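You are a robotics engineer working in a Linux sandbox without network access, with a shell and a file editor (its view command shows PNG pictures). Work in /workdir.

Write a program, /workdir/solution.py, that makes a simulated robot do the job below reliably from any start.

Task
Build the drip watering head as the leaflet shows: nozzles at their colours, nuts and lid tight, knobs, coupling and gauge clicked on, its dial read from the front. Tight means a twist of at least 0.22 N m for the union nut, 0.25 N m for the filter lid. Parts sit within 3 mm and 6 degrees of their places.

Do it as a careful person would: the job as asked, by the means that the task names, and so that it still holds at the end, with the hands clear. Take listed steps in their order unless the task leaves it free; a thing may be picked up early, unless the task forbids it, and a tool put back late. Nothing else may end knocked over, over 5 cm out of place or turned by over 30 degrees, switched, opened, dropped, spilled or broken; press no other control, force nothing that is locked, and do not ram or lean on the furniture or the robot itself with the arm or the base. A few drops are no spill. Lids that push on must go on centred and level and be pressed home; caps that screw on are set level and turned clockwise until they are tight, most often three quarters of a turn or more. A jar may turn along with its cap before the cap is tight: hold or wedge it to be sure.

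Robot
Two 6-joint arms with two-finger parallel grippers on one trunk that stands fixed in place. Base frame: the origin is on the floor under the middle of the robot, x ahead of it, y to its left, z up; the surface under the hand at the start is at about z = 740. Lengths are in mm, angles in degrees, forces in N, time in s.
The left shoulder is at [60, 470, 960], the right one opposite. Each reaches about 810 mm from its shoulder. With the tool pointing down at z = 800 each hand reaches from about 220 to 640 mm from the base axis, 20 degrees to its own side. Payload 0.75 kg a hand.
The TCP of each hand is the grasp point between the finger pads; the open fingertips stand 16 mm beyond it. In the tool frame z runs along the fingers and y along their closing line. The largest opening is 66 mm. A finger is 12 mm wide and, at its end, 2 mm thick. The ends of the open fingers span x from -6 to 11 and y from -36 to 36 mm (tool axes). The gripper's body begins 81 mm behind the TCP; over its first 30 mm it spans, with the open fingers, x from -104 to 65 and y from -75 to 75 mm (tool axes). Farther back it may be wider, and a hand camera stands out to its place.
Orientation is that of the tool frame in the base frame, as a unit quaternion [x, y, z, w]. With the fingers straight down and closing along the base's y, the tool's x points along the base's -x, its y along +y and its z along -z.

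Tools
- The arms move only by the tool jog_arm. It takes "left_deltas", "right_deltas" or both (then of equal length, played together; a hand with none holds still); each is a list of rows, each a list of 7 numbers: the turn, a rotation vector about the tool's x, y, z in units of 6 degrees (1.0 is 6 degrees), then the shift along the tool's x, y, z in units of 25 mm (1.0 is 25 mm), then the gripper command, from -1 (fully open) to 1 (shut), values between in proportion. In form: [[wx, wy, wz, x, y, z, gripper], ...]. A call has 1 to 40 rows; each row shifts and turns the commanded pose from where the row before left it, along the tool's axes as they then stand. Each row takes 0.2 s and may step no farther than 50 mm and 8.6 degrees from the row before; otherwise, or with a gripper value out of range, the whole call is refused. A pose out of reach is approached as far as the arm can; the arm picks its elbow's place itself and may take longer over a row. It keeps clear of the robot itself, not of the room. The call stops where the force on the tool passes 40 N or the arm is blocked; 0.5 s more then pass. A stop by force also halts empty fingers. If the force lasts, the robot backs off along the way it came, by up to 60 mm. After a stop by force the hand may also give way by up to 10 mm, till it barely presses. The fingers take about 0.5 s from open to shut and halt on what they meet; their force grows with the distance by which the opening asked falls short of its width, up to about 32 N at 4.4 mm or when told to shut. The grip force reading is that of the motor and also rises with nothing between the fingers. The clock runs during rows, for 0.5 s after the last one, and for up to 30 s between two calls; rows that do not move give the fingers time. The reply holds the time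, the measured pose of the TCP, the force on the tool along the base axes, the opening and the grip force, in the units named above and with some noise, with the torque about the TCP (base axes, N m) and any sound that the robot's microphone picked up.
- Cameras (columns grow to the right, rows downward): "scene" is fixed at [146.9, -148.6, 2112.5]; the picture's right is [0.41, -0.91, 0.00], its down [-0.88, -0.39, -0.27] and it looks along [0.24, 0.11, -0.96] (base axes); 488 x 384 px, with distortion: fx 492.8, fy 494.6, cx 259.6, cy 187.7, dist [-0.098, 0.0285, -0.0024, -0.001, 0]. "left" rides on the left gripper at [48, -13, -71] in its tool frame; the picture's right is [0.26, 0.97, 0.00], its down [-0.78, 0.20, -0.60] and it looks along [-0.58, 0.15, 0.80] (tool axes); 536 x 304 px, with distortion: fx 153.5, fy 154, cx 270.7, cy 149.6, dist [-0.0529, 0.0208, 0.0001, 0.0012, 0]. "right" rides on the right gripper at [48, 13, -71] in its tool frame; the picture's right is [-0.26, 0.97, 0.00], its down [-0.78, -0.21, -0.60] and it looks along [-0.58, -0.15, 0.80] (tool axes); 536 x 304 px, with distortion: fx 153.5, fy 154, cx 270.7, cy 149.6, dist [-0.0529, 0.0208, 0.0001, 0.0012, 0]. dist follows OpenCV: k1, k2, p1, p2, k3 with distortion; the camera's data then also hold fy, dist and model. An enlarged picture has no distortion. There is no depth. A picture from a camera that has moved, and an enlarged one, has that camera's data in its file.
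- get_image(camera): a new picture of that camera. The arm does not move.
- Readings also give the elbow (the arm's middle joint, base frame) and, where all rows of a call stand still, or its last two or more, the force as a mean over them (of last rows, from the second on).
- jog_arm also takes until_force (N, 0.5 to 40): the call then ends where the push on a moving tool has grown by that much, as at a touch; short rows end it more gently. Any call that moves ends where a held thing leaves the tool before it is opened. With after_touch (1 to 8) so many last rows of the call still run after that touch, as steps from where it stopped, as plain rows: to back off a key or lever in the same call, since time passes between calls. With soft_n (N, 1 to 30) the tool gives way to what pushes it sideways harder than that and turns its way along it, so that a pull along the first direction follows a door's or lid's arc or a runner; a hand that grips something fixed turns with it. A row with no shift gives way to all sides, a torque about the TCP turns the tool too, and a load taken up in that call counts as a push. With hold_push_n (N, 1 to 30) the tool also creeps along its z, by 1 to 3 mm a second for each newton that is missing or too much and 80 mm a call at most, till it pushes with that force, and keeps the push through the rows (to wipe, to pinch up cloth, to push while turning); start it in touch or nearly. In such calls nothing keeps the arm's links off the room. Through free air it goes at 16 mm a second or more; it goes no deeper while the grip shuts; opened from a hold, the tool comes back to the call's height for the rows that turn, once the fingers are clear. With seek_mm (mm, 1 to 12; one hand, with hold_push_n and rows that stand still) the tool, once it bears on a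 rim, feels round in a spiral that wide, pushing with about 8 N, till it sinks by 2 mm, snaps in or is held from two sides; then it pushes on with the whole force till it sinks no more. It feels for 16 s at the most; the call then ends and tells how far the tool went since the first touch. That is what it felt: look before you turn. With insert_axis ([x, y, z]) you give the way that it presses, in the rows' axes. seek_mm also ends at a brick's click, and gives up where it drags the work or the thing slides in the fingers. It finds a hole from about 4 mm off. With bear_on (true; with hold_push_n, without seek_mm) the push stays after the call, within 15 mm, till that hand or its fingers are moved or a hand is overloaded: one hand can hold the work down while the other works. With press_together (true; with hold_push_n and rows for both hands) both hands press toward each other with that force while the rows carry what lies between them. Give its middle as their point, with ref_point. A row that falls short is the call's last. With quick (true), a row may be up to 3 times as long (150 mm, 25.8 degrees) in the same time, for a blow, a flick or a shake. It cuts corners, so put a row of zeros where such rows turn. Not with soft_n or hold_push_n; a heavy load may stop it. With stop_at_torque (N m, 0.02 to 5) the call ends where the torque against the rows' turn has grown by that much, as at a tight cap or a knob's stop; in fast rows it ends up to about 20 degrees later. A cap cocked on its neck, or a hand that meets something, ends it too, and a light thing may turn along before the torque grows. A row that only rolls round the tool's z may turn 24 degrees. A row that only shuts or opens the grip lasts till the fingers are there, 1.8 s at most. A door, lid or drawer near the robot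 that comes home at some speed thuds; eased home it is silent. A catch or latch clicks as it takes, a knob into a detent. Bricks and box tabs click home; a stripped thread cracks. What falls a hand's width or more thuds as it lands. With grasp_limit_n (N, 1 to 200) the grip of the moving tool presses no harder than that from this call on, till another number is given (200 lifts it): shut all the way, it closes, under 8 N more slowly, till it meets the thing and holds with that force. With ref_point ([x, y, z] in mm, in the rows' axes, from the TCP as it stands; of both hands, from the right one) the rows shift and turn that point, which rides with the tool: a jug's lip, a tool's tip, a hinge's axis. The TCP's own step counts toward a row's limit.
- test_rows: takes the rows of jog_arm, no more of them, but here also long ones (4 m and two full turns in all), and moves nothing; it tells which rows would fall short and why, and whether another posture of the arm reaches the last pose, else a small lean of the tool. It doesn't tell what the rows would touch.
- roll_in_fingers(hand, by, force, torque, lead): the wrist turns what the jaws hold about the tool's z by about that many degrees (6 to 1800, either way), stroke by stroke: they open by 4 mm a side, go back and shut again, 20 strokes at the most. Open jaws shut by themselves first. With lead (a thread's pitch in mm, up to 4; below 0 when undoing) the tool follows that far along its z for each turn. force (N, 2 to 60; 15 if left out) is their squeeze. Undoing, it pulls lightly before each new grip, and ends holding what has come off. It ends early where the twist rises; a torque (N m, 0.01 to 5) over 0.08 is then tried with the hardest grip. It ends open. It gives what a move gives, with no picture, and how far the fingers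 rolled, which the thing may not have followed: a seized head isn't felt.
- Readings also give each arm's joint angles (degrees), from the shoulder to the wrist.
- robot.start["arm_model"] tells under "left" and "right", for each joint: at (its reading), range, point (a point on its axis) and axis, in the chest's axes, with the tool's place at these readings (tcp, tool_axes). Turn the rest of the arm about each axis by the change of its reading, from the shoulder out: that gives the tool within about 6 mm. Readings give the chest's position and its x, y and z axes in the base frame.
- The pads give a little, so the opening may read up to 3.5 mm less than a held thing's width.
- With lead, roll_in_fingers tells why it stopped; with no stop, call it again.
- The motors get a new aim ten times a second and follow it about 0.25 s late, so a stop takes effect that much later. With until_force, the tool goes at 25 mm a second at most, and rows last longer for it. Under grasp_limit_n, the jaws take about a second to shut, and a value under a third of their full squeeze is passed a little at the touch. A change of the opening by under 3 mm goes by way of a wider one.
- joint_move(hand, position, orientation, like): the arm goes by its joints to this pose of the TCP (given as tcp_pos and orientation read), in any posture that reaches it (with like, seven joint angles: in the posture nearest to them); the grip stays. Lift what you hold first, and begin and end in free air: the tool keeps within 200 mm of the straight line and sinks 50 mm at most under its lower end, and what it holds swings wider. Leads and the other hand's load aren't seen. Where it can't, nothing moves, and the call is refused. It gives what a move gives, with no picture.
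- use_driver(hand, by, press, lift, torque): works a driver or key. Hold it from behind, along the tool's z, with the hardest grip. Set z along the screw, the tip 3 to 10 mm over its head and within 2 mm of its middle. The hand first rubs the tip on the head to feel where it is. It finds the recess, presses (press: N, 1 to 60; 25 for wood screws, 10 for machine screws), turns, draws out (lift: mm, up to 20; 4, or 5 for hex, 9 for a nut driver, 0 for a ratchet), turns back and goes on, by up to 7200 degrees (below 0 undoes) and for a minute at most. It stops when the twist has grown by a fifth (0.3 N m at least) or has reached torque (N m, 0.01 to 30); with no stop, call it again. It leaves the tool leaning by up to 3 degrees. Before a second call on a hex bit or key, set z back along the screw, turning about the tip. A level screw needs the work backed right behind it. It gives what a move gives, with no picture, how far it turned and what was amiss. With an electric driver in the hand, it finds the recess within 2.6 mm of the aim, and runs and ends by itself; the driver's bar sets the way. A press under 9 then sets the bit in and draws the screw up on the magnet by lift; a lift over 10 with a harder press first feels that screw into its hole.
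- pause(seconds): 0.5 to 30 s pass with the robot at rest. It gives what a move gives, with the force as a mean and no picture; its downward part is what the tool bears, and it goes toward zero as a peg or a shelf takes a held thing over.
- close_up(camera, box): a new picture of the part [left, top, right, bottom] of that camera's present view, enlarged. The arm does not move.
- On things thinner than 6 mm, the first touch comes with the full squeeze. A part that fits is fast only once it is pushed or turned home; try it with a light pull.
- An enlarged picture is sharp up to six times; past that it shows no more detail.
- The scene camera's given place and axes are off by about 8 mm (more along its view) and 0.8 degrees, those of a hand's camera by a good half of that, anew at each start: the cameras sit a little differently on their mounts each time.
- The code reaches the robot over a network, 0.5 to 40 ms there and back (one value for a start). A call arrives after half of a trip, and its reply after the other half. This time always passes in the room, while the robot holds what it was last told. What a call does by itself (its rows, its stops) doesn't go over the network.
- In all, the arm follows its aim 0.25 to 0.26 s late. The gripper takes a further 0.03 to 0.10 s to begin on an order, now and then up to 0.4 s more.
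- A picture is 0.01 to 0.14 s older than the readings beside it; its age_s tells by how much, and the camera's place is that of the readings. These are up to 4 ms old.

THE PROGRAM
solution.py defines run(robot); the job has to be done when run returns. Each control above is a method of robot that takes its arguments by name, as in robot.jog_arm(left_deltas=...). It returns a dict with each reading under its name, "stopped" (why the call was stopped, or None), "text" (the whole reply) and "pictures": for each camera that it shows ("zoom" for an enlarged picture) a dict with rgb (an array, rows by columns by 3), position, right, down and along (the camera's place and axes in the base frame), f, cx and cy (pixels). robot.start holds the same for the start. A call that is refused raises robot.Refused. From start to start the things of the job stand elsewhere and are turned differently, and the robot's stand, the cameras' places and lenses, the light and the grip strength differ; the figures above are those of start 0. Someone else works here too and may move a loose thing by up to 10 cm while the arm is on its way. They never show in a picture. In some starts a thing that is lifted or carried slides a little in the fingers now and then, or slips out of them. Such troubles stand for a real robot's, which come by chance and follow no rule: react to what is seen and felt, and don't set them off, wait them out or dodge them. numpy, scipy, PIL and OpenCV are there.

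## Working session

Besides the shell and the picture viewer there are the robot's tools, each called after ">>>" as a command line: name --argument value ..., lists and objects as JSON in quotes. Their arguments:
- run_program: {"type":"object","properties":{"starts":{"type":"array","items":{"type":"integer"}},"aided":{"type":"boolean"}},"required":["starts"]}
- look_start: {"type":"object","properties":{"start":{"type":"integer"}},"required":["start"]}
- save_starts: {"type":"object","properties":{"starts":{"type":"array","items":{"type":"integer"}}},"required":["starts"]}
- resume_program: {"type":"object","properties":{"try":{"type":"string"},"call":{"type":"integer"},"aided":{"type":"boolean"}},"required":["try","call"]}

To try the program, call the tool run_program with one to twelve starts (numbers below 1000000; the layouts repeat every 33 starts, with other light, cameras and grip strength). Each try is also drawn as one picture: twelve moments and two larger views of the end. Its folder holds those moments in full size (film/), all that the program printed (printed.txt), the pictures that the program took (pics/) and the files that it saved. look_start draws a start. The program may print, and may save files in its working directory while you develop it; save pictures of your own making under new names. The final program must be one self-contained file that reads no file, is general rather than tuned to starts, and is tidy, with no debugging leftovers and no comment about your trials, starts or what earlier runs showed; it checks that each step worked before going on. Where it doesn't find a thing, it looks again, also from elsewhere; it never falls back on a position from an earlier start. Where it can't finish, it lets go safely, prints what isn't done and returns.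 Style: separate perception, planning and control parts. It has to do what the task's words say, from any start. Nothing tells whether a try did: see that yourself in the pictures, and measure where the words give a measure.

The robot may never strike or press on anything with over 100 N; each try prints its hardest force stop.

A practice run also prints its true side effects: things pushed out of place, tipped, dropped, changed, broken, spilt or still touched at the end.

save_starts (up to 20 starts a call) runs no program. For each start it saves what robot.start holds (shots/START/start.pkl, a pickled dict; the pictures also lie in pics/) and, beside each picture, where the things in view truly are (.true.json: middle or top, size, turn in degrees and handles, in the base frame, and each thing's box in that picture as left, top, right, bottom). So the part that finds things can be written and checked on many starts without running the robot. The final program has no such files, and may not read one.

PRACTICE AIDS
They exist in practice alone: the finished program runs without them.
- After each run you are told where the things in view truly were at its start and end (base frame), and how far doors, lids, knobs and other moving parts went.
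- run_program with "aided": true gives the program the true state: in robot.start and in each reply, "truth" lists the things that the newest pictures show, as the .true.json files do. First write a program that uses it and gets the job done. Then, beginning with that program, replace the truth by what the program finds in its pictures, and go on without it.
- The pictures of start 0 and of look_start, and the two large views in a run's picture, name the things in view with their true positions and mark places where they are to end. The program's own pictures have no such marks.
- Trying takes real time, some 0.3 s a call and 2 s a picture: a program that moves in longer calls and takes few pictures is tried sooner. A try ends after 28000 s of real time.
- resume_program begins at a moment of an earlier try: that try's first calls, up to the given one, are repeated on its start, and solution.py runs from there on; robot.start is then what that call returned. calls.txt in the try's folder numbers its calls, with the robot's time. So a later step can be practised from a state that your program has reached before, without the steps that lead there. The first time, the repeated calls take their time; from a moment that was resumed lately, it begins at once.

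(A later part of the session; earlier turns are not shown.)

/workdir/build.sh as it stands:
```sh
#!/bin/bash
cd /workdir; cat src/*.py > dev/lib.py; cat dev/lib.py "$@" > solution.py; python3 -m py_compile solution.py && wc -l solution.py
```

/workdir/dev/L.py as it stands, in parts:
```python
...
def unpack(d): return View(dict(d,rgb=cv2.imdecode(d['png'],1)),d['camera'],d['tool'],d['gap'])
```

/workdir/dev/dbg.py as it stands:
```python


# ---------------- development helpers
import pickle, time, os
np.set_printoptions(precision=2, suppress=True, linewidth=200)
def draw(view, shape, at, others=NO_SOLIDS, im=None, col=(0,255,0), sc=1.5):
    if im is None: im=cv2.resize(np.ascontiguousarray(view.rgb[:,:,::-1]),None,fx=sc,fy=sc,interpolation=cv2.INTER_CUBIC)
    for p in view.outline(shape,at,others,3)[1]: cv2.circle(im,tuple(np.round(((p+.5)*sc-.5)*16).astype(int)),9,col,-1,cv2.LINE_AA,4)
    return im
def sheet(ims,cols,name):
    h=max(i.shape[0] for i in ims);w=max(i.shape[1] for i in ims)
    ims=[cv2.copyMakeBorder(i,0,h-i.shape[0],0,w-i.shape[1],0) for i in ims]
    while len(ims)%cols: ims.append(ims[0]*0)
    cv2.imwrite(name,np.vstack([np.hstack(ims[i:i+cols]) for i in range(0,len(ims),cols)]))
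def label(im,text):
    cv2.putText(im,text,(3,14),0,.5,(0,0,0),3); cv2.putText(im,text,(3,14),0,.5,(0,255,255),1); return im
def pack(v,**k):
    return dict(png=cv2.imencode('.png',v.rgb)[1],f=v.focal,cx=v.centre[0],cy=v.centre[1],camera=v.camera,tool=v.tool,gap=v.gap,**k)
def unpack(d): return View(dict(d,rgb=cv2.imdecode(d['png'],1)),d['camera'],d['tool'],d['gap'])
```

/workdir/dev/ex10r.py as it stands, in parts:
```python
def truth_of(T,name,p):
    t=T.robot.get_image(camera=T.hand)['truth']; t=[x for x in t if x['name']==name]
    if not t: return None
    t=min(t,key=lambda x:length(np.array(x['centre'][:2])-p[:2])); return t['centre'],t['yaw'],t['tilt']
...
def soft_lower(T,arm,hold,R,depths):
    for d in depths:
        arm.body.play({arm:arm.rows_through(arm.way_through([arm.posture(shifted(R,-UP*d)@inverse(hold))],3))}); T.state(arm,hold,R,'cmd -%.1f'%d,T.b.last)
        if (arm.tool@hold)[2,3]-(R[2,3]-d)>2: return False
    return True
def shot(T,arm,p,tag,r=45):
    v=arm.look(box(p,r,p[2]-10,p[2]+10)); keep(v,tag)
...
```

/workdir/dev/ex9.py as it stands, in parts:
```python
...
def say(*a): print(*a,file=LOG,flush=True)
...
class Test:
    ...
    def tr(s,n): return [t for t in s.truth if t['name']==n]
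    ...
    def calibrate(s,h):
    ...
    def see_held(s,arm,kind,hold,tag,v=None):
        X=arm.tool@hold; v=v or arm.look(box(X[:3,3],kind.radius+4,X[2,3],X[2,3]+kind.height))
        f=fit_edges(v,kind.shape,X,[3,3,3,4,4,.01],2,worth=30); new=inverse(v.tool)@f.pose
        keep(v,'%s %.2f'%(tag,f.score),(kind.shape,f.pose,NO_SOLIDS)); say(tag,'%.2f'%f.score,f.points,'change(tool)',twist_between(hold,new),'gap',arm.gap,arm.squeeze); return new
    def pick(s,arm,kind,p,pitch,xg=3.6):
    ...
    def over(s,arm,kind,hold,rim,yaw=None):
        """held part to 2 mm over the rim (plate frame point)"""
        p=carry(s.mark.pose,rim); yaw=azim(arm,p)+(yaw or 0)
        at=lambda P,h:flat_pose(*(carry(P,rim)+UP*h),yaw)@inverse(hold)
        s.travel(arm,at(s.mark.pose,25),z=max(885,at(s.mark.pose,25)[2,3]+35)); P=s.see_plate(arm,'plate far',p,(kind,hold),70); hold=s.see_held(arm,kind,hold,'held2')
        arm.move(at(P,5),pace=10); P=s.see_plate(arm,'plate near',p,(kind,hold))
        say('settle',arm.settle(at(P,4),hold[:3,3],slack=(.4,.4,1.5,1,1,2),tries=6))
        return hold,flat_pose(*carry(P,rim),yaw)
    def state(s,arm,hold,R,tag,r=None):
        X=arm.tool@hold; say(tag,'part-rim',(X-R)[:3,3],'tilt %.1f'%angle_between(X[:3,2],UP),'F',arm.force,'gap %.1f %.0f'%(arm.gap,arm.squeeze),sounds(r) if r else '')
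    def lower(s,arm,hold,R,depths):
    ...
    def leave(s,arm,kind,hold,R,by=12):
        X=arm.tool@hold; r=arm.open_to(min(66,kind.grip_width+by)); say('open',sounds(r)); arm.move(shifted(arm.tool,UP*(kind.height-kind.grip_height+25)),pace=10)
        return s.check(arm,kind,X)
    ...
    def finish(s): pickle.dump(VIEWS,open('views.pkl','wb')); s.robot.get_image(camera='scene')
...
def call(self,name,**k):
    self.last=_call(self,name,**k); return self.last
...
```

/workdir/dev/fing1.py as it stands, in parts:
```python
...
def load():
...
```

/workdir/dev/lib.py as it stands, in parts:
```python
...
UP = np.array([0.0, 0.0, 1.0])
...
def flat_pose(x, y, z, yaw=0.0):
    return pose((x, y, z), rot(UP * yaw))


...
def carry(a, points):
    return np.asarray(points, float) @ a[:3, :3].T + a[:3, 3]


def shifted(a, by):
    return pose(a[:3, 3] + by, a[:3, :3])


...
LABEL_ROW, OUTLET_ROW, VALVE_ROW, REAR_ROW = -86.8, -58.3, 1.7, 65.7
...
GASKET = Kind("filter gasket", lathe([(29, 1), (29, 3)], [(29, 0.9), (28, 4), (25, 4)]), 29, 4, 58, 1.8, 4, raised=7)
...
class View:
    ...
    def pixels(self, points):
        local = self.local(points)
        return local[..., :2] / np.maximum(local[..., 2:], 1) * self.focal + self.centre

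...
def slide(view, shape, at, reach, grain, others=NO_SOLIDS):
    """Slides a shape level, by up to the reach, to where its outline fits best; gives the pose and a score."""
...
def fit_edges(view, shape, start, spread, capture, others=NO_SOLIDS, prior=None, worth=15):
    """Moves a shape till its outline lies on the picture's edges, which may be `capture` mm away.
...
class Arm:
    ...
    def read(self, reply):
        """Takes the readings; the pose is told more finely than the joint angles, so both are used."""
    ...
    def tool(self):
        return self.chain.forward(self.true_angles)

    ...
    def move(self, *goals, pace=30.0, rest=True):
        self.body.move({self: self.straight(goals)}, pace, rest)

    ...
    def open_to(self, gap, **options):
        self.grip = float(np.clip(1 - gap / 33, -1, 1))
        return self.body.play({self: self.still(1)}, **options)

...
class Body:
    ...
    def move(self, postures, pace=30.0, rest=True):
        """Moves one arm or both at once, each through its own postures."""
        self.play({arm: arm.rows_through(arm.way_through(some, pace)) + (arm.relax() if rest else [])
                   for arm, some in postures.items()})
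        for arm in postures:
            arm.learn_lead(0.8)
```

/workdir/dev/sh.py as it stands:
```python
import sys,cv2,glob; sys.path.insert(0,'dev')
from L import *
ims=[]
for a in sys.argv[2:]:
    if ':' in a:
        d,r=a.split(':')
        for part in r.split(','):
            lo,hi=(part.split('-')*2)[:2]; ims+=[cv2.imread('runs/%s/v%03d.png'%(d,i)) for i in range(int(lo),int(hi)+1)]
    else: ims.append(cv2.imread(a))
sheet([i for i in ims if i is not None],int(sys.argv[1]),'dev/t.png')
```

>>> run_program --starts '[11,77,25,58,91]' --aided true

```text
start 11: the program ran to its end; ended at 193 s after 178 calls; force stops 0; side effects: none; picture: runs/021_start11/film.png
truly, at the start (base frame, mm): manifold plate middle [394.0, 100.0, 779.0], turned -94.0 degrees; rubber seal middle [440.0, 455.0, 757.0], turned -91.0 degrees; red nozzle middle [504.0, 384.0, 771.0], turned -91.0 degrees; rubber seal middle [439.0, 385.0, 757.0], turned -91.0 degrees; blue nozzle middle [504.0, 314.0, 771.0], turned -91.0 degrees; rubber seal middle [439.0, 315.0, 757.0], turned -91.0 degrees; yellow nozzle middle [505.0, 454.0, 771.0], turned -91.0 degrees; filter screen middle [599.0, 183.0, 764.0], turned 169.0 degrees; filter gasket middle [430.0, -209.0, 757.0], turned -87.0 degrees; union nut middle [575.0, 459.0, 756.0], turned -91.0 degrees; valve knob middle [643.0, 453.0, 758.0], turned -91.0 degrees; union nut middle [574.0, 384.0, 756.0], turned -91.0 degrees; valve knob middle [650.0, 395.0, 758.0], turned -117.0 degrees; union nut middle [574.0, 309.0, 756.0], turned -91.0 degrees; valve knob middle [660.0, 308.0, 758.0], turned 141.0 degrees; filter lid middle [514.0, -114.0, 763.0], turned -87.0 degrees
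truly, at the end (base frame, mm): manifold plate middle [393.0, 100.0, 779.0], turned -94.0 degrees; red nozzle middle [340.0, 182.0, 814.0], turned -134.0 degrees; blue nozzle middle [504.0, 315.0, 771.0], turned -91.0 degrees; yellow nozzle middle [505.0, 455.0, 771.0], turned -91.0 degrees; filter screen middle [599.0, 183.0, 764.0], turned 169.0 degrees; union nut middle [340.0, 182.0, 796.0], turned -166.0 degrees; valve knob middle [643.0, 453.0, 758.0], turned -91.0 degrees; union nut middle [574.0, 384.0, 756.0], turned -91.0 degrees; valve knob middle [650.0, 395.0, 758.0], turned -117.0 degrees; union nut middle [574.0, 309.0, 756.0], turned -91.0 degrees; valve knob middle [660.0, 308.0, 758.0], turned 141.0 degrees; filter lid middle [514.0, -114.0, 763.0], turned -87.0 degrees; hose coupling middle [520.0, -209.0, 774.0], turned -87.0 degrees; pressure gauge middle [601.0, -149.0, 764.0], turned -87.0 degrees; parts board middle [534.0, 384.0, 749.0], turned -91.0 degrees; parts board middle [508.0, -185.0, 749.0], turned -87.0 degrees

start 77: the program ran to its end; ended at 186 s after 161 calls; force stops 0; side effects: none; picture: runs/021_start77/film.png
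truly, at the start (base frame, mm): manifold plate middle [394.0, 100.0, 779.0], turned -94.0 degrees; rubber seal middle [440.0, 455.0, 757.0], turned -91.0 degrees; red nozzle middle [504.0, 385.0, 771.0], turned -91.0 degrees; rubber seal middle [439.0, 385.0, 757.0], turned -91.0 degrees; blue nozzle middle [503.0, 315.0, 771.0], turned -91.0 degrees; rubber seal middle [439.0, 315.0, 757.0], turned -91.0 degrees; yellow nozzle middle [505.0, 455.0, 771.0], turned -91.0 degrees; filter screen middle [599.0, 183.0, 764.0], turned 169.0 degrees; filter gasket middle [430.0, -209.0, 757.0], turned -87.0 degrees; union nut middle [575.0, 459.0, 756.0], turned -91.0 degrees; valve knob middle [643.0, 453.0, 758.0], turned -91.0 degrees; union nut middle [574.0, 384.0, 756.0], turned -91.0 degrees; valve knob middle [649.0, 395.0, 758.0], turned -117.0 degrees; union nut middle [573.0, 309.0, 756.0], turned -91.0 degrees; valve knob middle [659.0, 308.0, 758.0], turned 141.0 degrees; filter lid middle [514.0, -114.0, 763.0], turned -87.0 degrees
truly, at the end (base frame, mm): manifold plate middle [393.0, 100.0, 779.0], turned -94.0 degrees; rubber seal middle [440.0, 456.0, 757.0], turned -91.0 degrees; red nozzle middle [340.0, 182.0, 814.0], turned -135.0 degrees; rubber seal middle [439.0, 386.0, 757.0], turned -91.0 degrees; blue nozzle middle [503.0, 315.0, 771.0], turned -91.0 degrees; yellow nozzle middle [505.0, 455.0, 771.0], turned -91.0 degrees; filter screen middle [599.0, 183.0, 764.0], turned 169.0 degrees; filter gasket middle [430.0, -209.0, 757.0], turned -87.0 degrees; union nut middle [340.0, 182.0, 796.0], turned -147.0 degrees; valve knob middle [643.0, 453.0, 758.0], turned -91.0 degrees; union nut middle [574.0, 384.0, 756.0], turned -91.0 degrees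; valve knob middle [649.0, 395.0, 758.0], turned -117.0 degrees; union nut middle [573.0, 309.0, 756.0], turned -91.0 degrees; valve knob middle [659.0, 308.0, 758.0], turned 141.0 degrees; filter lid middle [514.0, -114.0, 763.0], turned -87.0 degrees; hose coupling middle [520.0, -209.0, 774.0], turned -87.0 degrees

start 25: the program crashed; ended at 17 s after 12 calls; force stops 0; side effects: none; picture: runs/021_start25/film.png
truly, at the start (base frame, mm): manifold plate middle [363.0, 45.0, 779.0], turned 98.0 degrees; rubber seal middle [440.0, 400.0, 757.0], turned -90.0 degrees; red nozzle middle [522.0, 347.0, 771.0], turned -162.0 degrees; rubber seal middle [440.0, 330.0, 757.0], turned -90.0 degrees; blue nozzle middle [521.0, 278.0, 771.0], turned 134.0 degrees; rubber seal middle [440.0, 260.0, 757.0], turned -90.0 degrees; yellow nozzle middle [505.0, 400.0, 771.0], turned -90.0 degrees; filter screen middle [643.0, -281.0, 772.0], turned 87.0 degrees; filter gasket middle [455.0, -260.0, 757.0], turned -90.0 degrees; union nut middle [591.0, 391.0, 756.0], turned 80.0 degrees; valve knob middle [643.0, 400.0, 758.0], turned -90.0 degrees; union nut middle [575.0, 330.0, 756.0], turned -90.0 degrees; valve knob middle [657.0, 332.0, 758.0], turned -40.0 degrees; union nut middle [575.0, 255.0, 756.0], turned -90.0 degrees; valve knob middle [643.0, 260.0, 758.0], turned -90.0 degrees; filter lid middle [545.0, -170.0, 763.0], turned -90.0 degrees
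truly, at the end (base frame, mm): manifold plate middle [363.0, 45.0, 779.0], turned 98.0 degrees; rubber seal middle [440.0, 400.0, 757.0], turned -90.0 degrees; red nozzle middle [522.0, 347.0, 771.0], turned -162.0 degrees; rubber seal middle [440.0, 330.0, 757.0], turned -90.0 degrees; blue nozzle middle [521.0, 278.0, 771.0], turned 134.0 degrees; rubber seal middle [440.0, 260.0, 757.0], turned -90.0 degrees; yellow nozzle middle [505.0, 400.0, 771.0], turned -90.0 degrees; filter screen middle [643.0, -281.0, 772.0], turned 87.0 degrees; filter gasket middle [455.0, -260.0, 757.0], turned -90.0 degrees; union nut middle [591.0, 391.0, 756.0], turned 80.0 degrees; valve knob middle [643.0, 400.0, 758.0], turned -90.0 degrees; union nut middle [575.0, 330.0, 756.0], turned -90.0 degrees; valve knob middle [657.0, 332.0, 758.0], turned -40.0 degrees; union nut middle [575.0, 255.0, 756.0], turned -90.0 degrees; valve knob middle [643.0, 260.0, 758.0], turned -90.0 degrees; filter lid middle [545.0, -170.0, 763.0], turned -90.0 degrees
Traceback (most recent call last):
  File "solution.py", line 1013, in run
    v=viewpoint(arm,p,150,25,azim(arm,p),40); T.travel(arm,v); shot(T,arm,p,'side',40)
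                                              ~~~~~~~~^^^^^^^
  File "solution.py", line 877, in travel
    s.b.move({arm:[easy(shifted(here,UP*20)),easy(up),easy(over),easy(shifted(goal,UP*20)),arm.posture(goal)]})
                                                                                           ~~~~~~~~~~~^^^^^^
  File "solution.py", line 672, in posture
    raise Trouble(f"the {self.hand} hand cannot reach {goal[:3, 3].round()}")
<run_path>.Trouble: the right hand cannot reach [ 403. -276.  775.]

start 58: the program ran to its end; ended at 128 s after 125 calls; force stops 0; side effects: none; picture: runs/021_start58/film.png
truly, at the start (base frame, mm): manifold plate middle [363.0, 45.0, 779.0], turned 98.0 degrees; rubber seal middle [440.0, 400.0, 757.0], turned -90.0 degrees; red nozzle middle [522.0, 347.0, 771.0], turned -162.0 degrees; rubber seal middle [440.0, 330.0, 757.0], turned -90.0 degrees; blue nozzle middle [521.0, 278.0, 771.0], turned 134.0 degrees; rubber seal middle [440.0, 260.0, 757.0], turned -90.0 degrees; yellow nozzle middle [505.0, 400.0, 771.0], turned -90.0 degrees; filter screen middle [643.0, -281.0, 772.0], turned 87.0 degrees; filter gasket middle [455.0, -260.0, 757.0], turned -90.0 degrees; union nut middle [591.0, 391.0, 756.0], turned 80.0 degrees; valve knob middle [643.0, 400.0, 758.0], turned -90.0 degrees; union nut middle [575.0, 330.0, 756.0], turned -90.0 degrees; valve knob middle [657.0, 332.0, 758.0], turned -40.0 degrees; union nut middle [575.0, 255.0, 756.0], turned -90.0 degrees; valve knob middle [643.0, 260.0, 758.0], turned -90.0 degrees; filter lid middle [545.0, -170.0, 763.0], turned -90.0 degrees
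truly, at the end (base frame, mm): manifold plate middle [363.0, 45.0, 779.0], turned 98.0 degrees; rubber seal middle [440.0, 400.0, 757.0], turned -90.0 degrees; red nozzle middle [522.0, 347.0, 771.0], turned -162.0 degrees; rubber seal middle [440.0, 330.0, 757.0], turned -90.0 degrees; blue nozzle middle [521.0, 278.0, 771.0], turned 134.0 degrees; rubber seal middle [440.0, 260.0, 757.0], turned -90.0 degrees; yellow nozzle middle [505.0, 400.0, 771.0], turned -90.0 degrees; filter screen middle [643.0, -281.0, 772.0], turned 87.0 degrees; filter gasket middle [455.0, -260.0, 757.0], turned -90.0 degrees; union nut middle [591.0, 391.0, 756.0], turned 80.0 degrees; valve knob middle [643.0, 400.0, 758.0], turned -90.0 degrees; union nut middle [575.0, 330.0, 756.0], turned -90.0 degrees; valve knob middle [657.0, 332.0, 758.0], turned -40.0 degrees; union nut middle [575.0, 255.0, 756.0], turned -90.0 degrees; valve knob middle [643.0, 260.0, 758.0], turned -90.0 degrees; filter lid middle [297.0, 36.0, 821.0], turned -57.0 degrees

start 91: the program ran to its end; ended at 104 s after 91 calls; force stops 0; side effects: none; picture: runs/021_start91/film.png
truly, at the start (base frame, mm): manifold plate middle [363.0, 45.0, 779.0], turned 98.0 degrees; rubber seal middle [440.0, 400.0, 757.0], turned -90.0 degrees; red nozzle middle [522.0, 347.0, 771.0], turned -162.0 degrees; rubber seal middle [440.0, 330.0, 757.0], turned -90.0 degrees; blue nozzle middle [521.0, 278.0, 771.0], turned 134.0 degrees; rubber seal middle [440.0, 260.0, 757.0], turned -90.0 degrees; yellow nozzle middle [505.0, 400.0, 771.0], turned -90.0 degrees; filter screen middle [643.0, -281.0, 772.0], turned 87.0 degrees; filter gasket middle [455.0, -260.0, 757.0], turned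 -90.0 degrees; union nut middle [591.0, 391.0, 756.0], turned 80.0 degrees; valve knob middle [643.0, 400.0, 758.0], turned -90.0 degrees; union nut middle [575.0, 330.0, 756.0], turned -90.0 degrees; valve knob middle [657.0, 332.0, 758.0], turned -40.0 degrees; union nut middle [575.0, 255.0, 756.0], turned -90.0 degrees; valve knob middle [643.0, 260.0, 758.0], turned -90.0 degrees; filter lid middle [545.0, -170.0, 763.0], turned -90.0 degrees
truly, at the end (base frame, mm): manifold plate middle [363.0, 45.0, 779.0], turned 98.0 degrees; rubber seal middle [440.0, 400.0, 757.0], turned -90.0 degrees; red nozzle middle [522.0, 347.0, 771.0], turned -162.0 degrees; rubber seal middle [440.0, 330.0, 757.0], turned -90.0 degrees; blue nozzle middle [521.0, 278.0, 771.0], turned 134.0 degrees; rubber seal middle [440.0, 260.0, 757.0], turned -90.0 degrees; yellow nozzle middle [505.0, 400.0, 771.0], turned -90.0 degrees; filter screen middle [643.0, -281.0, 772.0], turned 87.0 degrees; filter gasket middle [455.0, -260.0, 757.0], turned -90.0 degrees; union nut middle [591.0, 391.0, 756.0], turned 80.0 degrees; valve knob middle [643.0, 400.0, 758.0], turned -90.0 degrees; union nut middle [575.0, 330.0, 756.0], turned -90.0 degrees; valve knob middle [657.0, 332.0, 758.0], turned -40.0 degrees; union nut middle [575.0, 255.0, 756.0], turned -90.0 degrees; valve knob middle [643.0, 260.0, 758.0], turned -90.0 degrees; filter lid middle [545.0, -170.0, 763.0], turned -90.0 degrees
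```

```bash
cd /workdir; sq(){ cut -c1-150 | sed 's/part-rim//; s/  */ /g; s/\[\] //; s/(\[[0-9.]*, [0-9.]*, /z/'; }; for s in 11 77 58; do echo "#### $s"; grep -E "^(fast|turn|guard|then|end|ease|PLACED un|PLACED filter l)" runs/021_start$s/log.txt | sq; done; echo; tail -n +5 runs/021_start91/log.txt | grep -vE "^(near|at|true|sink|[0-9])" | sq
```

```text
#### 11
fast q 151.5 lag 0.52 Tz 0.09 gap 35.1 z801.0], -74.0, 0)
fast q 149.0 lag 0.71 Tz 0.10 gap 34.8 z799.0], -15.0, 0)
fast q 150.2 lag 0.78 Tz 0.06 gap 34.8 z797.0], 45.0, 0)
turn q 48.9 lag 1.52 Tz 0.15 gap 34.8 z796.0], -155.0, 0)
turn q 51.1 lag 1.32 Tz 0.17 gap 34.8 z796.0], -158.0, 0)
turn q 52.5 lag 1.91 Tz 0.18 gap 34.8 z796.0], -159.0, 0)
turn q 54.6 lag 1.81 Tz 0.22 gap 34.8 z796.0], -161.0, 0)
turn q 55.8 lag 2.63 Tz 0.42 gap 34.8 z796.0], -161.0, 0)
turn q 57.7 lag 2.71 Tz 0.30 gap 35.1 z796.0], -163.0, 0)
turn q 59.9 lag 2.53 Tz 0.28 gap 35.1 z796.0], -163.0, 0)
turn q 62.2 lag 2.20 Tz 0.25 gap 35.1 z796.0], -164.0, 0)
turn q 66.4 lag 2.03 Tz 0.28 gap 35.1 z796.0], -164.0, 0)
turn q 70.8 lag 1.59 Tz 0.25 gap 34.8 z796.0], -165.0, 0)
turn q 74.7 lag 1.72 Tz 0.29 gap 34.2 z796.0], -165.0, 0)
turn q 78.4 lag 2.02 Tz 0.32 gap 34.2 z796.0], -165.0, 0)
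turn q 82.2 lag 2.21 Tz 0.35 gap 34.2 z796.0], -165.0, 0)
turn q 85.8 lag 2.58 Tz 0.44 gap 34.2 z796.0], -166.0, 0)
turn q 91.0 lag 1.44 Tz 0.17 gap 33.6 z796.0], -166.0, 0)
turn q 94.6 lag 1.81 Tz 0.22 gap 33.3 z796.0], -166.0, 0)
turn q 100.5 lag 1.92 Tz 0.30 gap 32.2 z796.0], -166.0, 0)
end q 100.5 lag 1.92 Tz 0.30 gap 32.2 z796.0], -166.0, 0)
ease q 100.4 lag 0.08 Tz 0.05 gap 32.2 z796.0], -166.0, 0)
PLACED union nut 0.76 [-78.72 -57.57 50.04] tilt 1.2
#### 77
fast q 150.0 lag 0.79 Tz 0.07 gap 33.9 z801.0], -57.0, 0)
fast q 150.4 lag 0.62 Tz 0.09 gap 33.9 z799.0], 3.0, 0)
fast q 150.4 lag 0.92 Tz 0.06 gap 33.9 z797.0], 64.0, 0)
guard q 46.6 lag -0.16 Tz -0.18 gap 33.9 ['stopped in row 26 (left hand): the torque grew by the amount asked; the commanded pose is now the measured 
then q 46.2 lag 3.40 Tz 0.24 gap 33.9 z796.0], -131.0, 0)
turn q 46.8 lag 4.82 Tz 0.42 gap 33.9 z796.0], -132.0, 0)
turn q 49.1 lag 4.53 Tz 0.34 gap 33.9 z796.0], -134.0, 0)
turn q 50.1 lag 5.53 Tz 0.51 gap 33.9 z796.0], -135.0, 0)
turn q 51.7 lag 5.90 Tz 0.55 gap 33.9 z796.0], -136.0, 0)
turn q 53.6 lag 6.03 Tz 0.64 gap 33.9 z796.0], -138.0, 0)
turn q 55.1 lag 6.52 Tz 0.70 gap 33.9 z796.0], -139.0, 0)
turn q 56.8 lag 6.82 Tz 0.73 gap 33.9 z796.0], -140.0, 0)
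turn q 60.3 lag 7.31 Tz 0.85 gap 34.3 z796.0], -142.0, 0)
turn q 64.2 lag 7.41 Tz 0.93 gap 34.3 z796.0], -144.0, 0)
turn q 68.3 lag 7.34 Tz 0.84 gap 34.6 z796.0], -145.0, 0)
turn q 72.6 lag 7.03 Tz 0.80 gap 34.6 z796.0], -146.0, 0)
turn q 78.2 lag 5.42 Tz 0.52 gap 34.6 z796.0], -146.0, 0)
turn q 83.3 lag 4.34 Tz 0.42 gap 33.9 z796.0], -147.0, 0)
turn q 87.4 lag 4.25 Tz 0.37 gap 33.6 z796.0], -147.0, 0)
turn q 90.3 lag 5.36 Tz 0.54 gap 33.6 z796.0], -147.0, 0)
turn q 94.8 lag 6.80 Tz 0.81 gap 33.2 z796.0], -147.0, 0)
end q 94.8 lag 6.80 Tz 0.81 gap 33.2 z796.0], -147.0, 0)
ease q 94.5 lag 0.31 Tz -0.14 gap 33.2 z796.0], -147.0, 0)
PLACED union nut 0.74 [-78.66 -57.91 49.77] tilt 0.9
#### 58
fast q 149.4 lag 0.99 Tz 0.06 gap 55.9 z828.0], 7.0, 0)
fast q 149.7 lag 0.62 Tz 0.06 gap 55.7 z826.0], 70.0, 0)
fast q 149.9 lag 0.61 Tz 0.07 gap 55.4 z823.0], 131.0, 0)
turn q 29.2 lag 2.04 Tz 0.28 gap 55.4 z822.0], -44.0, 0)
turn q 31.4 lag 1.82 Tz 0.30 gap 55.4 z822.0], -46.0, 0)
turn q 32.9 lag 2.32 Tz 0.35 gap 55.4 z822.0], -48.0, 0)
turn q 34.7 lag 2.52 Tz 0.37 gap 55.7 z822.0], -49.0, 0)
turn q 36.7 lag 2.52 Tz 0.38 gap 55.7 z822.0], -51.0, 0)
turn q 38.7 lag 2.52 Tz 0.39 gap 55.7 z822.0], -53.0, 0)
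turn q 40.6 lag 2.63 Tz 0.40 gap 55.7 z822.0], -55.0, 0)
turn q 42.5 lag 2.70 Tz 0.41 gap 55.7 z821.0], -57.0, 0)
turn q 43.6 lag 5.60 Tz 0.85 gap 55.7 z821.0], -57.0, 0)
turn q 47.6 lag 5.60 Tz 0.92 gap 55.9 z821.0], -57.0, 0)
turn q 52.5 lag 4.71 Tz 0.72 gap 56.6 z821.0], -57.0, 0)
turn q 56.5 lag 4.70 Tz 0.73 gap 56.4 z821.0], -57.0, 0)
turn q 61.0 lag 4.20 Tz 0.68 gap 55.9 z821.0], -57.0, 0)
turn q 63.5 lag 5.72 Tz 0.87 gap 55.9 z821.0], -57.0, 0)
turn q 65.7 lag 7.50 Tz 1.20 gap 55.9 z821.0], -57.0, 0)
turn q 73.0 lag 4.23 Tz 0.63 gap 54.5 z821.0], -57.0, 0)
turn q 79.2 lag 4.01 Tz 0.59 gap 52.9 z821.0], -57.0, 0)
end q 79.2 lag 4.01 Tz 0.59 gap 52.9 z821.0], -57.0, 0)
ease q 79.0 lag 0.22 Tz 0.10 gap 52.9 z821.0], -57.0, 0)
PLACED filter lid 0.42 [-1.09 80.15 75.22] tilt 3.3

=== pick coupling [ 545. -265. 748.] pitch 0
coupling far 0.82 136 [12.18 -3.27 0.09]
settle [ 0.68 -0.02 1.08 0.49 -0.06 0.08]
closed 28.4 28.8 [ 0.86 0.93 -0.61 0.18 -0.33 0.04]
held 0.77 167 change(tool) [ 0.39 0.04 0.18 -0.14 0.94 -0. ] gap 28.4 29.0
plate far 0.88 153 [-0.17 -0.08 -0.11] [0.19 0.39 0.02]
held2 0.75 166 change(tool) [-0.05 0.06 -0.1 -0.03 -0.09 0. ] gap 28.4 29.1
plate near 0.89 126 [0.46 0.09 0.6 ] [-0.03 0.89 -0.05]
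settle [-0.4 0.24 -0.37 -0.18 -0.4 0.1 ]
F 0 [0.74 0.19 2.77] tilt 0.2 F [-2.1 -4.1 1.8] gap 28.4 29 []
F 0 [-0.07 0.36 0.67] tilt 0.1 F [-3.7 -7.6 1.3] gap 28.4 29 []
F 0 [ 0.46 1.04 -0.35] tilt 0.4 F [0.3 0.8 3.4] gap 28.4 29 []
F 0 [-0.52 0.01 -2.07] tilt 0.1 F [ -7.3 -11.2 1.3] gap 28.4 29 []
F 0 [-0.66 0.45 -2.33] tilt 0.0 F [-0.2 -0.8 8. ] gap 28.4 29 []
F 3 [-1.32 0.4 -5.28] tilt 0.1 F [0. 1.6 5.8] gap 28.4 29 []
F 0 [-1.16 0.48 -6.97] tilt 0.1 F [0.2 1.7 5.9] gap 28.4 29 []
F 0 [-1.1 0.47 -7.49] tilt 0.1 F [-0.9 0.4 8.4] gap 28.4 29 []
F 3 [-1.12 0.29 -8.33] tilt 0.1 F [-6.7 -9.8 4.7] gap 28.4 29 []
F 6 [ -1.27 0.25 -11.93] tilt 0.2 F [0.3 1.6 6.3] gap 28.4 28 []
F 3 [ -1.32 0.25 -12.43] tilt 0.1 F [ 5.5 12. -3.6] gap 28.4 29 []
F 6 [ -1.24 0.34 -13.2 ] tilt 0.1 F [-2.8 -2.6 11. ] gap 28.4 29 []
F 9 [ -1.32 0.41 -14.32] tilt 0.2 F [-6.4 -9.9 12.2] gap 28.4 30 []
F 9 [ -1.31 0.55 -14.82] tilt 0.1 F [ 1.6 3.4 15.8] gap 28.4 29 []
F 12 [ -1.34 0.37 -17.03] tilt 0.1 F [ 2.2 4.6 13.8] gap 28.4 29 []
F 12 [ -1.26 0.32 -18.6 ] tilt 0.3 F [-1.9 -0.1 16.4] gap 28.4 29 ['heard: snap']
slip 0.80 167 change(tool) [ 0.53 0.08 -0.88 -0.06 1.05 -0. ] gap 28.4 28.6
open []
after 0.88 215 [-0.22 -0.17 -0.12] [0.36 0.02 0. ]
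PLACED coupling 0.81 [-77.91 66.61 48.36] tilt 0.3
=== pick gauge [ 633. -215. 748.] pitch 16
gauge far 0.95 114 [-3.4 8.12 -0.61]
settle [ 0.46 -0.4 2.6 0.47 -0.13 0.31]
closed 42.7 29.4 [-0.03 1.21 -0.59 0.1 0.28 -0.07]
held 0.94 157 change(tool) [ 0.12 -0.06 -0.05 0.34 -0.15 -0.1 ] gap 42.7 29.0
plate far 0.78 508 [-2.41 0.09 0.01] [-0.47 -0.22 -0.14]
held2 0.69 160 change(tool) [ 1.54 -0.55 -0.73 1.71 3.98 -0.51] gap 42.7 29.0
plate near 0.76 381 [-1.92 -0.17 0.12] [-0.1 -0.14 -0.01]
settle [ 0.35 0.03 0.82 -0.2 -0.57 -0.51]
F 0 [-0.34 -0.13 0.88] tilt 0.2 F [1.4 3.1 2.8] gap 42.7 29 []
F 0 [-0.48 -0.54 -0.26] tilt 0.2 F [ -7.7 -18.4 2.6] gap 42.7 29 []
F 0 [ 0.02 -0.53 -2.84] tilt 0.1 F [2. 2.9 2.1] gap 42.7 29 []
F 0 [-0.4 -0.51 -4.93] tilt 0.1 F [ -6.2 -15.6 1.1] gap 42.7 29 []
F 0 [ 0.23 0.33 -6.86] tilt 0.1 F [-4. -8.2 1.8] gap 42.7 29 []
F 0 [ -0.02 -0.32 -10.03] tilt 0.1 F [1.9 6.5 3.9] gap 42.7 29 []
F 0 [ 0.11 0.08 -9.98] tilt 0.2 F [ -5.2 -15.3 3.5] gap 42.7 29 []
F 3 [ -0.16 -0.75 -10.59] tilt 0.2 F [ -4.5 -11.4 4.3] gap 42.7 28 []
F 6 [ 0.12 -0.55 -11.09] tilt 0.2 F [0.4 3.5 8.4] gap 42.7 29 ['heard: snap']
slip 0.75 170 change(tool) [ 1.62 0.3 -0.97 -0.64 3.31 0.35] gap 42.7 29.2
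open []
after 0.83 406 [-0.98 -0.15 0.53] [-0.24 0.04 0.05]
PLACED gauge 0.85 [77.86 65.78 46.04] tilt 0.4
```

```bash
cd /workdir
sed -i "s/v=viewpoint(arm,p,150,25,azim(arm,p),40); T.travel(arm,v); shot(T,arm,p,'side',40)/T.travel(arm,pose(p+(-70,-40,45),tool_turn(azim(arm,p),15))); shot(T,arm,p,'side',40)/" dev/ex11r.py; ./build.sh dev/dbg.py dev/ex9.py dev/ex11r.py
```

```text
1030 solution.py
```

>>> run_program --starts '[25]' --aided true

```text
start 25: the program ran to its end; ended at 79 s after 76 calls; force stops 0; side effects: none; picture: runs/022_start25/film.png
truly, at the start (base frame, mm): manifold plate middle [363.0, 45.0, 779.0], turned 98.0 degrees; rubber seal middle [440.0, 400.0, 757.0], turned -90.0 degrees; red nozzle middle [522.0, 347.0, 771.0], turned -162.0 degrees; rubber seal middle [440.0, 330.0, 757.0], turned -90.0 degrees; blue nozzle middle [521.0, 278.0, 771.0], turned 134.0 degrees; rubber seal middle [440.0, 260.0, 757.0], turned -90.0 degrees; yellow nozzle middle [505.0, 400.0, 771.0], turned -90.0 degrees; filter screen middle [643.0, -281.0, 772.0], turned 87.0 degrees; filter gasket middle [455.0, -260.0, 757.0], turned -90.0 degrees; union nut middle [591.0, 391.0, 756.0], turned 80.0 degrees; valve knob middle [643.0, 400.0, 758.0], turned -90.0 degrees; union nut middle [575.0, 330.0, 756.0], turned -90.0 degrees; valve knob middle [657.0, 332.0, 758.0], turned -40.0 degrees; union nut middle [575.0, 255.0, 756.0], turned -90.0 degrees; valve knob middle [643.0, 260.0, 758.0], turned -90.0 degrees; filter lid middle [545.0, -170.0, 763.0], turned -90.0 degrees
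truly, at the end (base frame, mm): manifold plate middle [363.0, 45.0, 779.0], turned 98.0 degrees; rubber seal middle [440.0, 400.0, 757.0], turned -90.0 degrees; red nozzle middle [522.0, 347.0, 771.0], turned -162.0 degrees; rubber seal middle [440.0, 330.0, 757.0], turned -90.0 degrees; blue nozzle middle [521.0, 278.0, 771.0], turned 134.0 degrees; rubber seal middle [440.0, 260.0, 757.0], turned -90.0 degrees; yellow nozzle middle [505.0, 400.0, 771.0], turned -90.0 degrees; filter screen middle [643.0, -281.0, 772.0], turned 87.0 degrees; filter gasket middle [454.0, -264.0, 757.0], turned -77.0 degrees; union nut middle [591.0, 391.0, 756.0], turned 80.0 degrees; valve knob middle [643.0, 400.0, 758.0], turned -90.0 degrees; union nut middle [575.0, 330.0, 756.0], turned -90.0 degrees; valve knob middle [657.0, 332.0, 758.0], turned -40.0 degrees; union nut middle [575.0, 255.0, 756.0], turned -90.0 degrees; valve knob middle [643.0, 260.0, 758.0], turned -90.0 degrees; filter lid middle [545.0, -170.0, 763.0], turned -90.0 degrees
```

```bash
cd /workdir; tail -n +5 runs/022_start25/log.txt | grep -vE "^(near|at|settle|sink|filter)" | cut -c1-150 | sed 's/  */ /g'; ls runs/022_start25/v*.png | wc -l
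```

```text
=== pick filter gasket [ 455. -260. 755.] pitch 0
true miss [-0.69 0.03 -0.53 0.01 0.05 -0.1 ]
closed 57.7 2.3 [] [ 0.09 -0.98 0.78 0.12 0.18 -0.39]
57.7 2.0
stopped in row 4 (right hand): the held thing left the tool; the commanded pose is now the measured one 49.9 0.0
49.9 0.0
([455.0, -259.0, 757.0], -90.0, 0)
=== pick filter gasket [ 455. -259. 755.] pitch 0
true miss [ 0.34 0.13 0.83 0. -0.06 -0.04]
closed 56.6 6.1 [] [ 0.07 0.24 0.79 0.01 0.02 -0.06]
56.9 6.2
stopped in row 4 (right hand): the held thing left the tool; the commanded pose is now the measured one 46.0 0.1
46.0 0.1
([455.0, -259.0, 757.0], -90.0, 0)
=== pick filter gasket [ 455. -259. 755.] pitch 0
true miss [ 0.02 -0.1 -0.33 0.17 0.05 0.09]
closed 51.1 0.0 [] [-0.03 -1.4 -0.62 0.1 0.19 -0.05]
32.0 1.4
stopped in row 2 (right hand): the held thing left the tool; the commanded pose is now the measured one 16.8 0.1
16.8 0.1
([456.0, -262.0, 757.0], -83.0, 0)
=== pick filter gasket [ 456. -262. 755.] pitch 0
true miss [-0.24 -0.25 -1.94 -0.17 0.33 0.06]
closed 56.2 32.7 [] [-0.1 -0.35 -2.31 -0.21 0.29 0.09]
56.2 32.1
stopped in row 5 (right hand): the held thing left the tool; the commanded pose is now the measured one 0.0 23.7
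0.0 23.7
([454.0, -264.0, 757.0], -77.0, 13)
17
```

```bash
cd /workdir; python3 dev/sh.py 3 022_start25:1,4,5,9,12,13,16,17
```

```text
(no output)
```

View /workdir/dev/t.png

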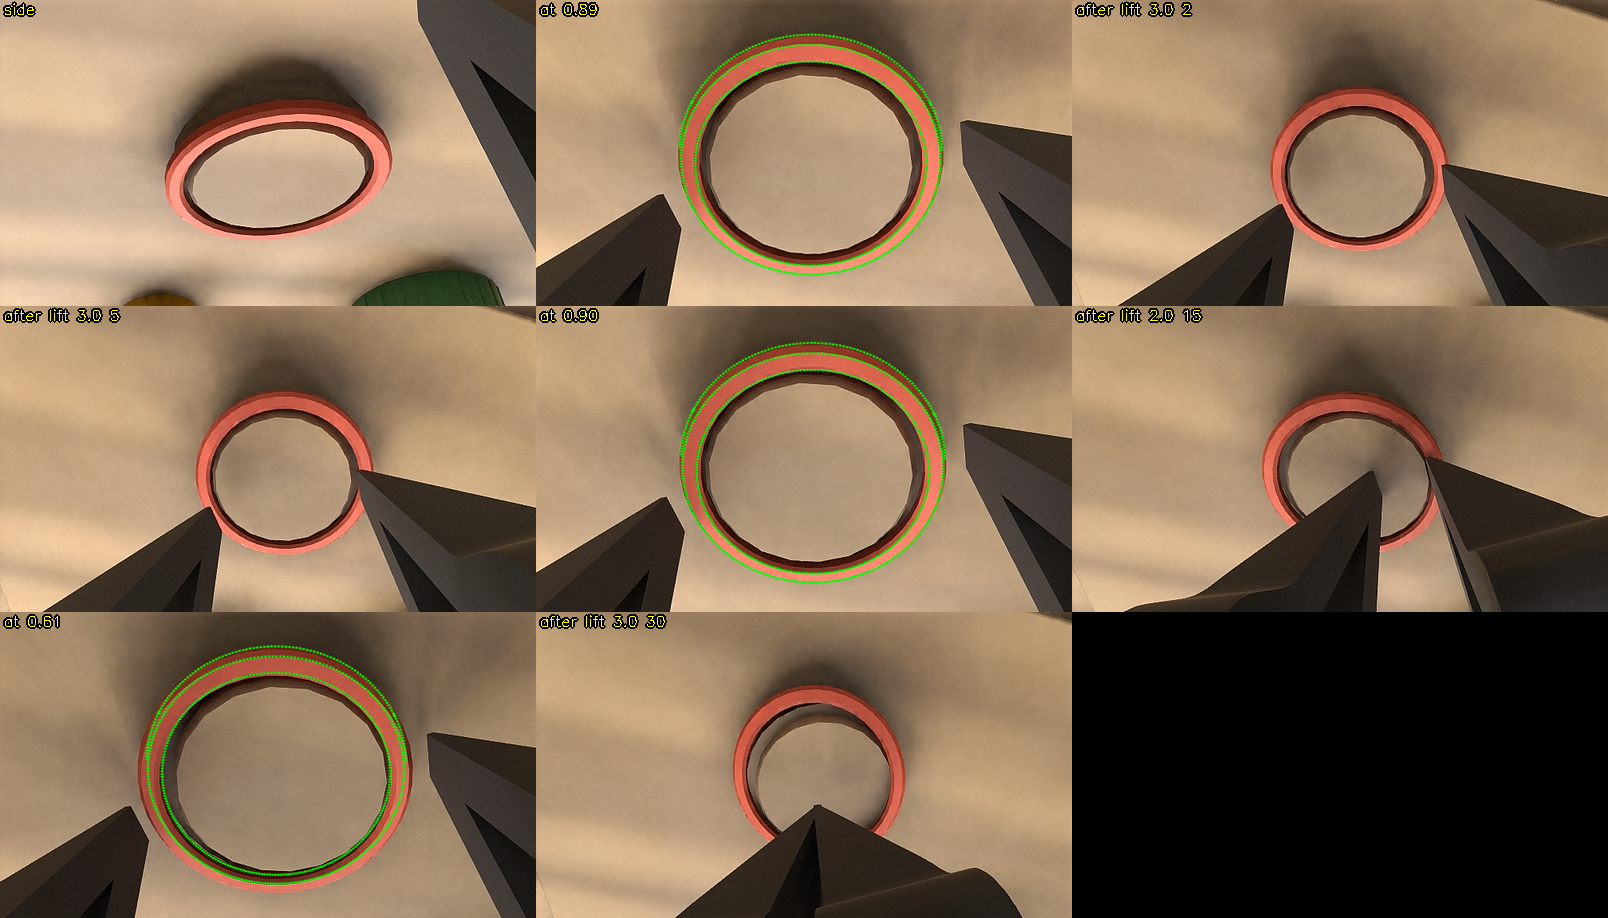

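```bash
cd /workdir; cat dev/lib.py dev/dbg.py > dev/L.py; cat > dev/tmp.py <<'E'
import sys; sys.path.insert(0,'dev')
from L import *
V=pickle.load(open('runs/022_start25/views.pkl','rb')); v=unpack(V[0])
X=slide(v,GASKET.shape,flat_pose(455,-260,755),20,.7)[0]; f=fit_edges(v,GASKET.shape,X,[8,8,6,.3,.3,.01],2); print(f)
im=cv2.resize(np.ascontiguousarray((255*(v.rgb[:,:,::-1]/255.)**.55).astype(np.uint8)),None,fx=4,fy=4,interpolation=cv2.INTER_CUBIC)
raw=im.copy()
for r,z,col in((29,-7,(0,255,0)),(26,-7,(255,0,0)),(22,4,(0,255,255)),(24,2,(255,255,0))):
    a=np.linspace(0,6.28,60); P=carry(f.pose,np.c_[r*np.cos(a),r*np.sin(a),z+0*a])
    for p in v.pixels(P): cv2.circle(im,tuple(np.round((p+.5)*4-.5).astype(int)),2,col,-1)
cv2.imwrite('dev/t.png',np.hstack([raw[180:1000,600:1620],im[180:1000,600:1620]]))
E
python3 dev/tmp.py
```

```text
Fit(pose=array([[   1.  ,   -0.  ,    0.01,  457.24],
       [  -0.  ,    1.  ,    0.  , -255.65],
       [  -0.01,   -0.  ,    1.  ,  753.15],
       [   0.  ,    0.  ,    0.  ,    1.  ]]), score=0.8260869565217391, points=322)
```

View /workdir/dev/t.png

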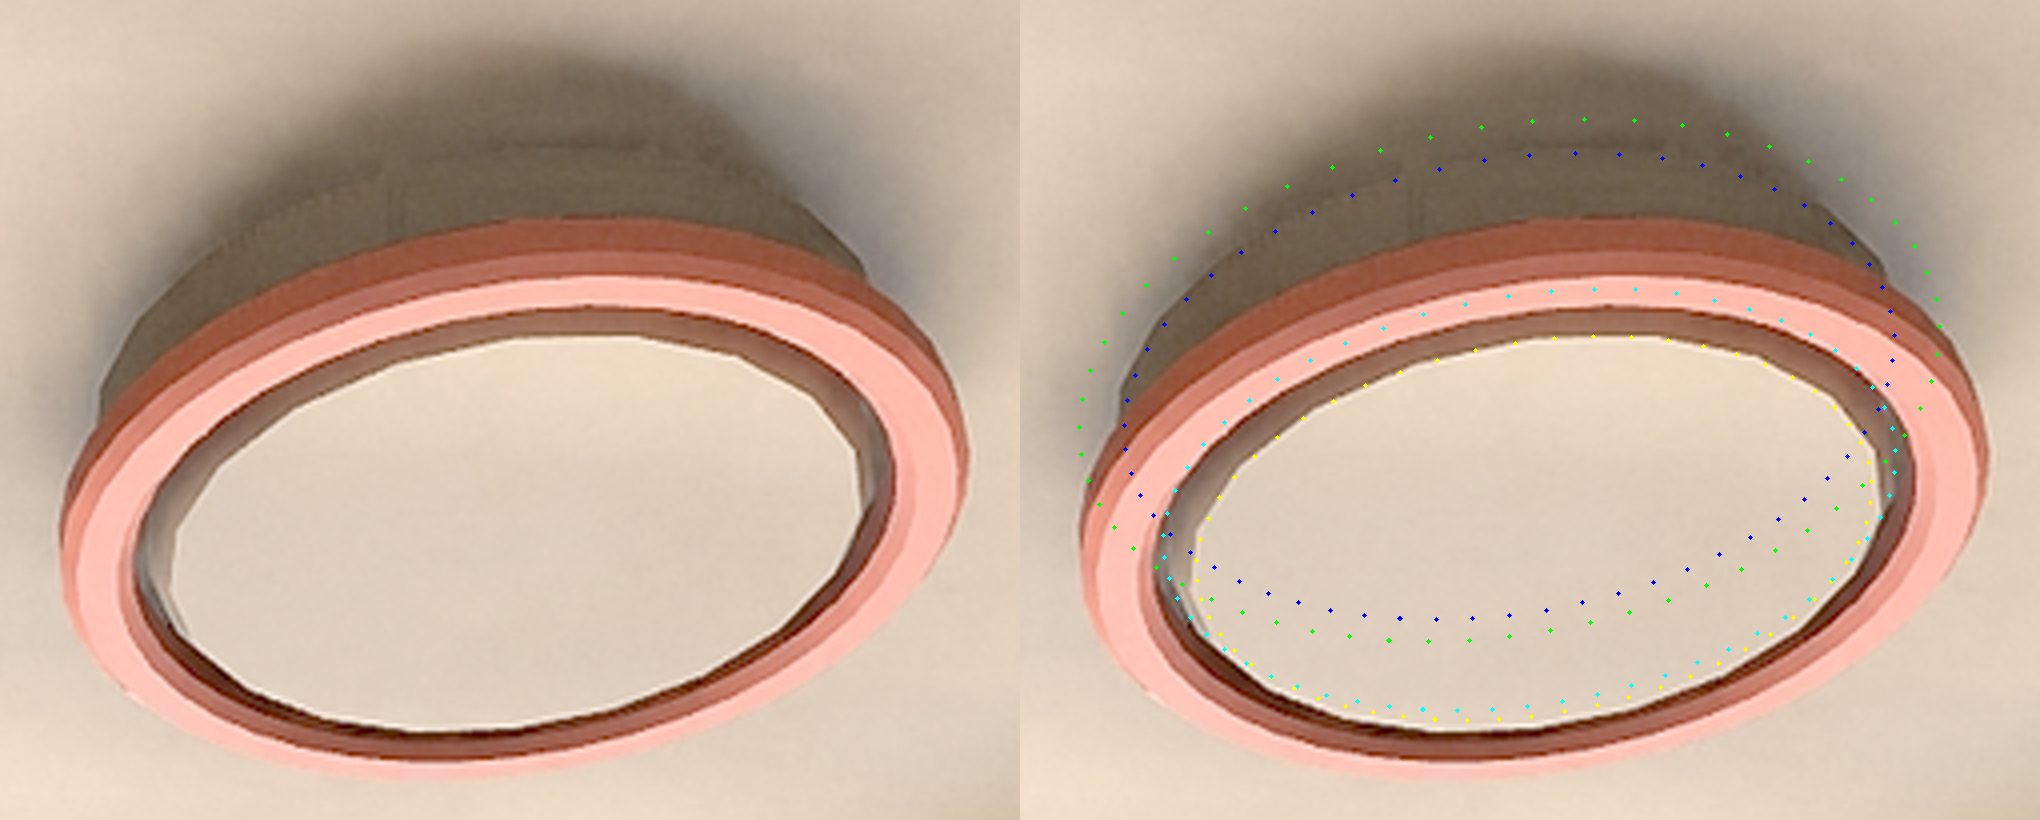

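```bash
cd /workdir; cat > dev/ex12r.py <<'E'
exec(open('/workdir/dev/ex10r.py').read().split('def screw2')[0])
exec('def soft_lower'+open('/workdir/dev/ex10r.py').read().split('def soft_lower')[1].split('def run')[0])
def run(robot):
    T=Test(robot); n=int(os.getcwd().split('start')[-1]); var=n//33
    try:
        T.hand='right'; arm=T.b.arms['right']; T.calibrate('right'); kind=GASKET; p=np.r_[T.tr('filter gasket')[0]['centre'][:2],755]
        old=arm.open_to
        def opened(g,**k):
            r=old(g,**k)
            if g==0:
                T.b.call('pause',seconds=.5); shot(T,arm,p,'gripped %.1f'%arm.gap,34)
                for i in range(3): arm.move(shifted(arm.tool,UP*2.5),pace=3,rest=False); shot(T,arm,p,'lift %.1f z %.1f'%(arm.gap,arm.tool[2,3]-16-755),34)
            return r
        arm.open_to=opened
        for gh,sq in((-2.5,3),(-4.5,3),(-4.5,8),(-4.5,1.5))if var==0 else((-4.5,5),(-2.5,8),(-1,3)):
            kind.grip_height,kind.squeeze=gh,sq
            try:
                hold=T.pick(arm,kind,p,0); say(truth_of(T,kind.name,p))
                hold,R=T.over(arm,kind,hold,(0,REAR_ROW,78.4),0); soft_lower(T,arm,hold,R,(-1,1,3,6,9,11)); T.see_held(arm,kind,hold,'slip'); T.leave(arm,kind,hold,R); say(truth_of(T,kind.name,p)); break
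            except Trouble as t: say(t,arm.gap,arm.squeeze)
            arm.open_to(66); t=truth_of(T,kind.name,p); say(t); p=np.r_[t[0][:2],755]; arm.move(shifted(arm.tool,UP*25))
    finally: T.finish()
E
./build.sh dev/dbg.py dev/ex9.py dev/ex12r.py
```

```text
982 solution.py
```

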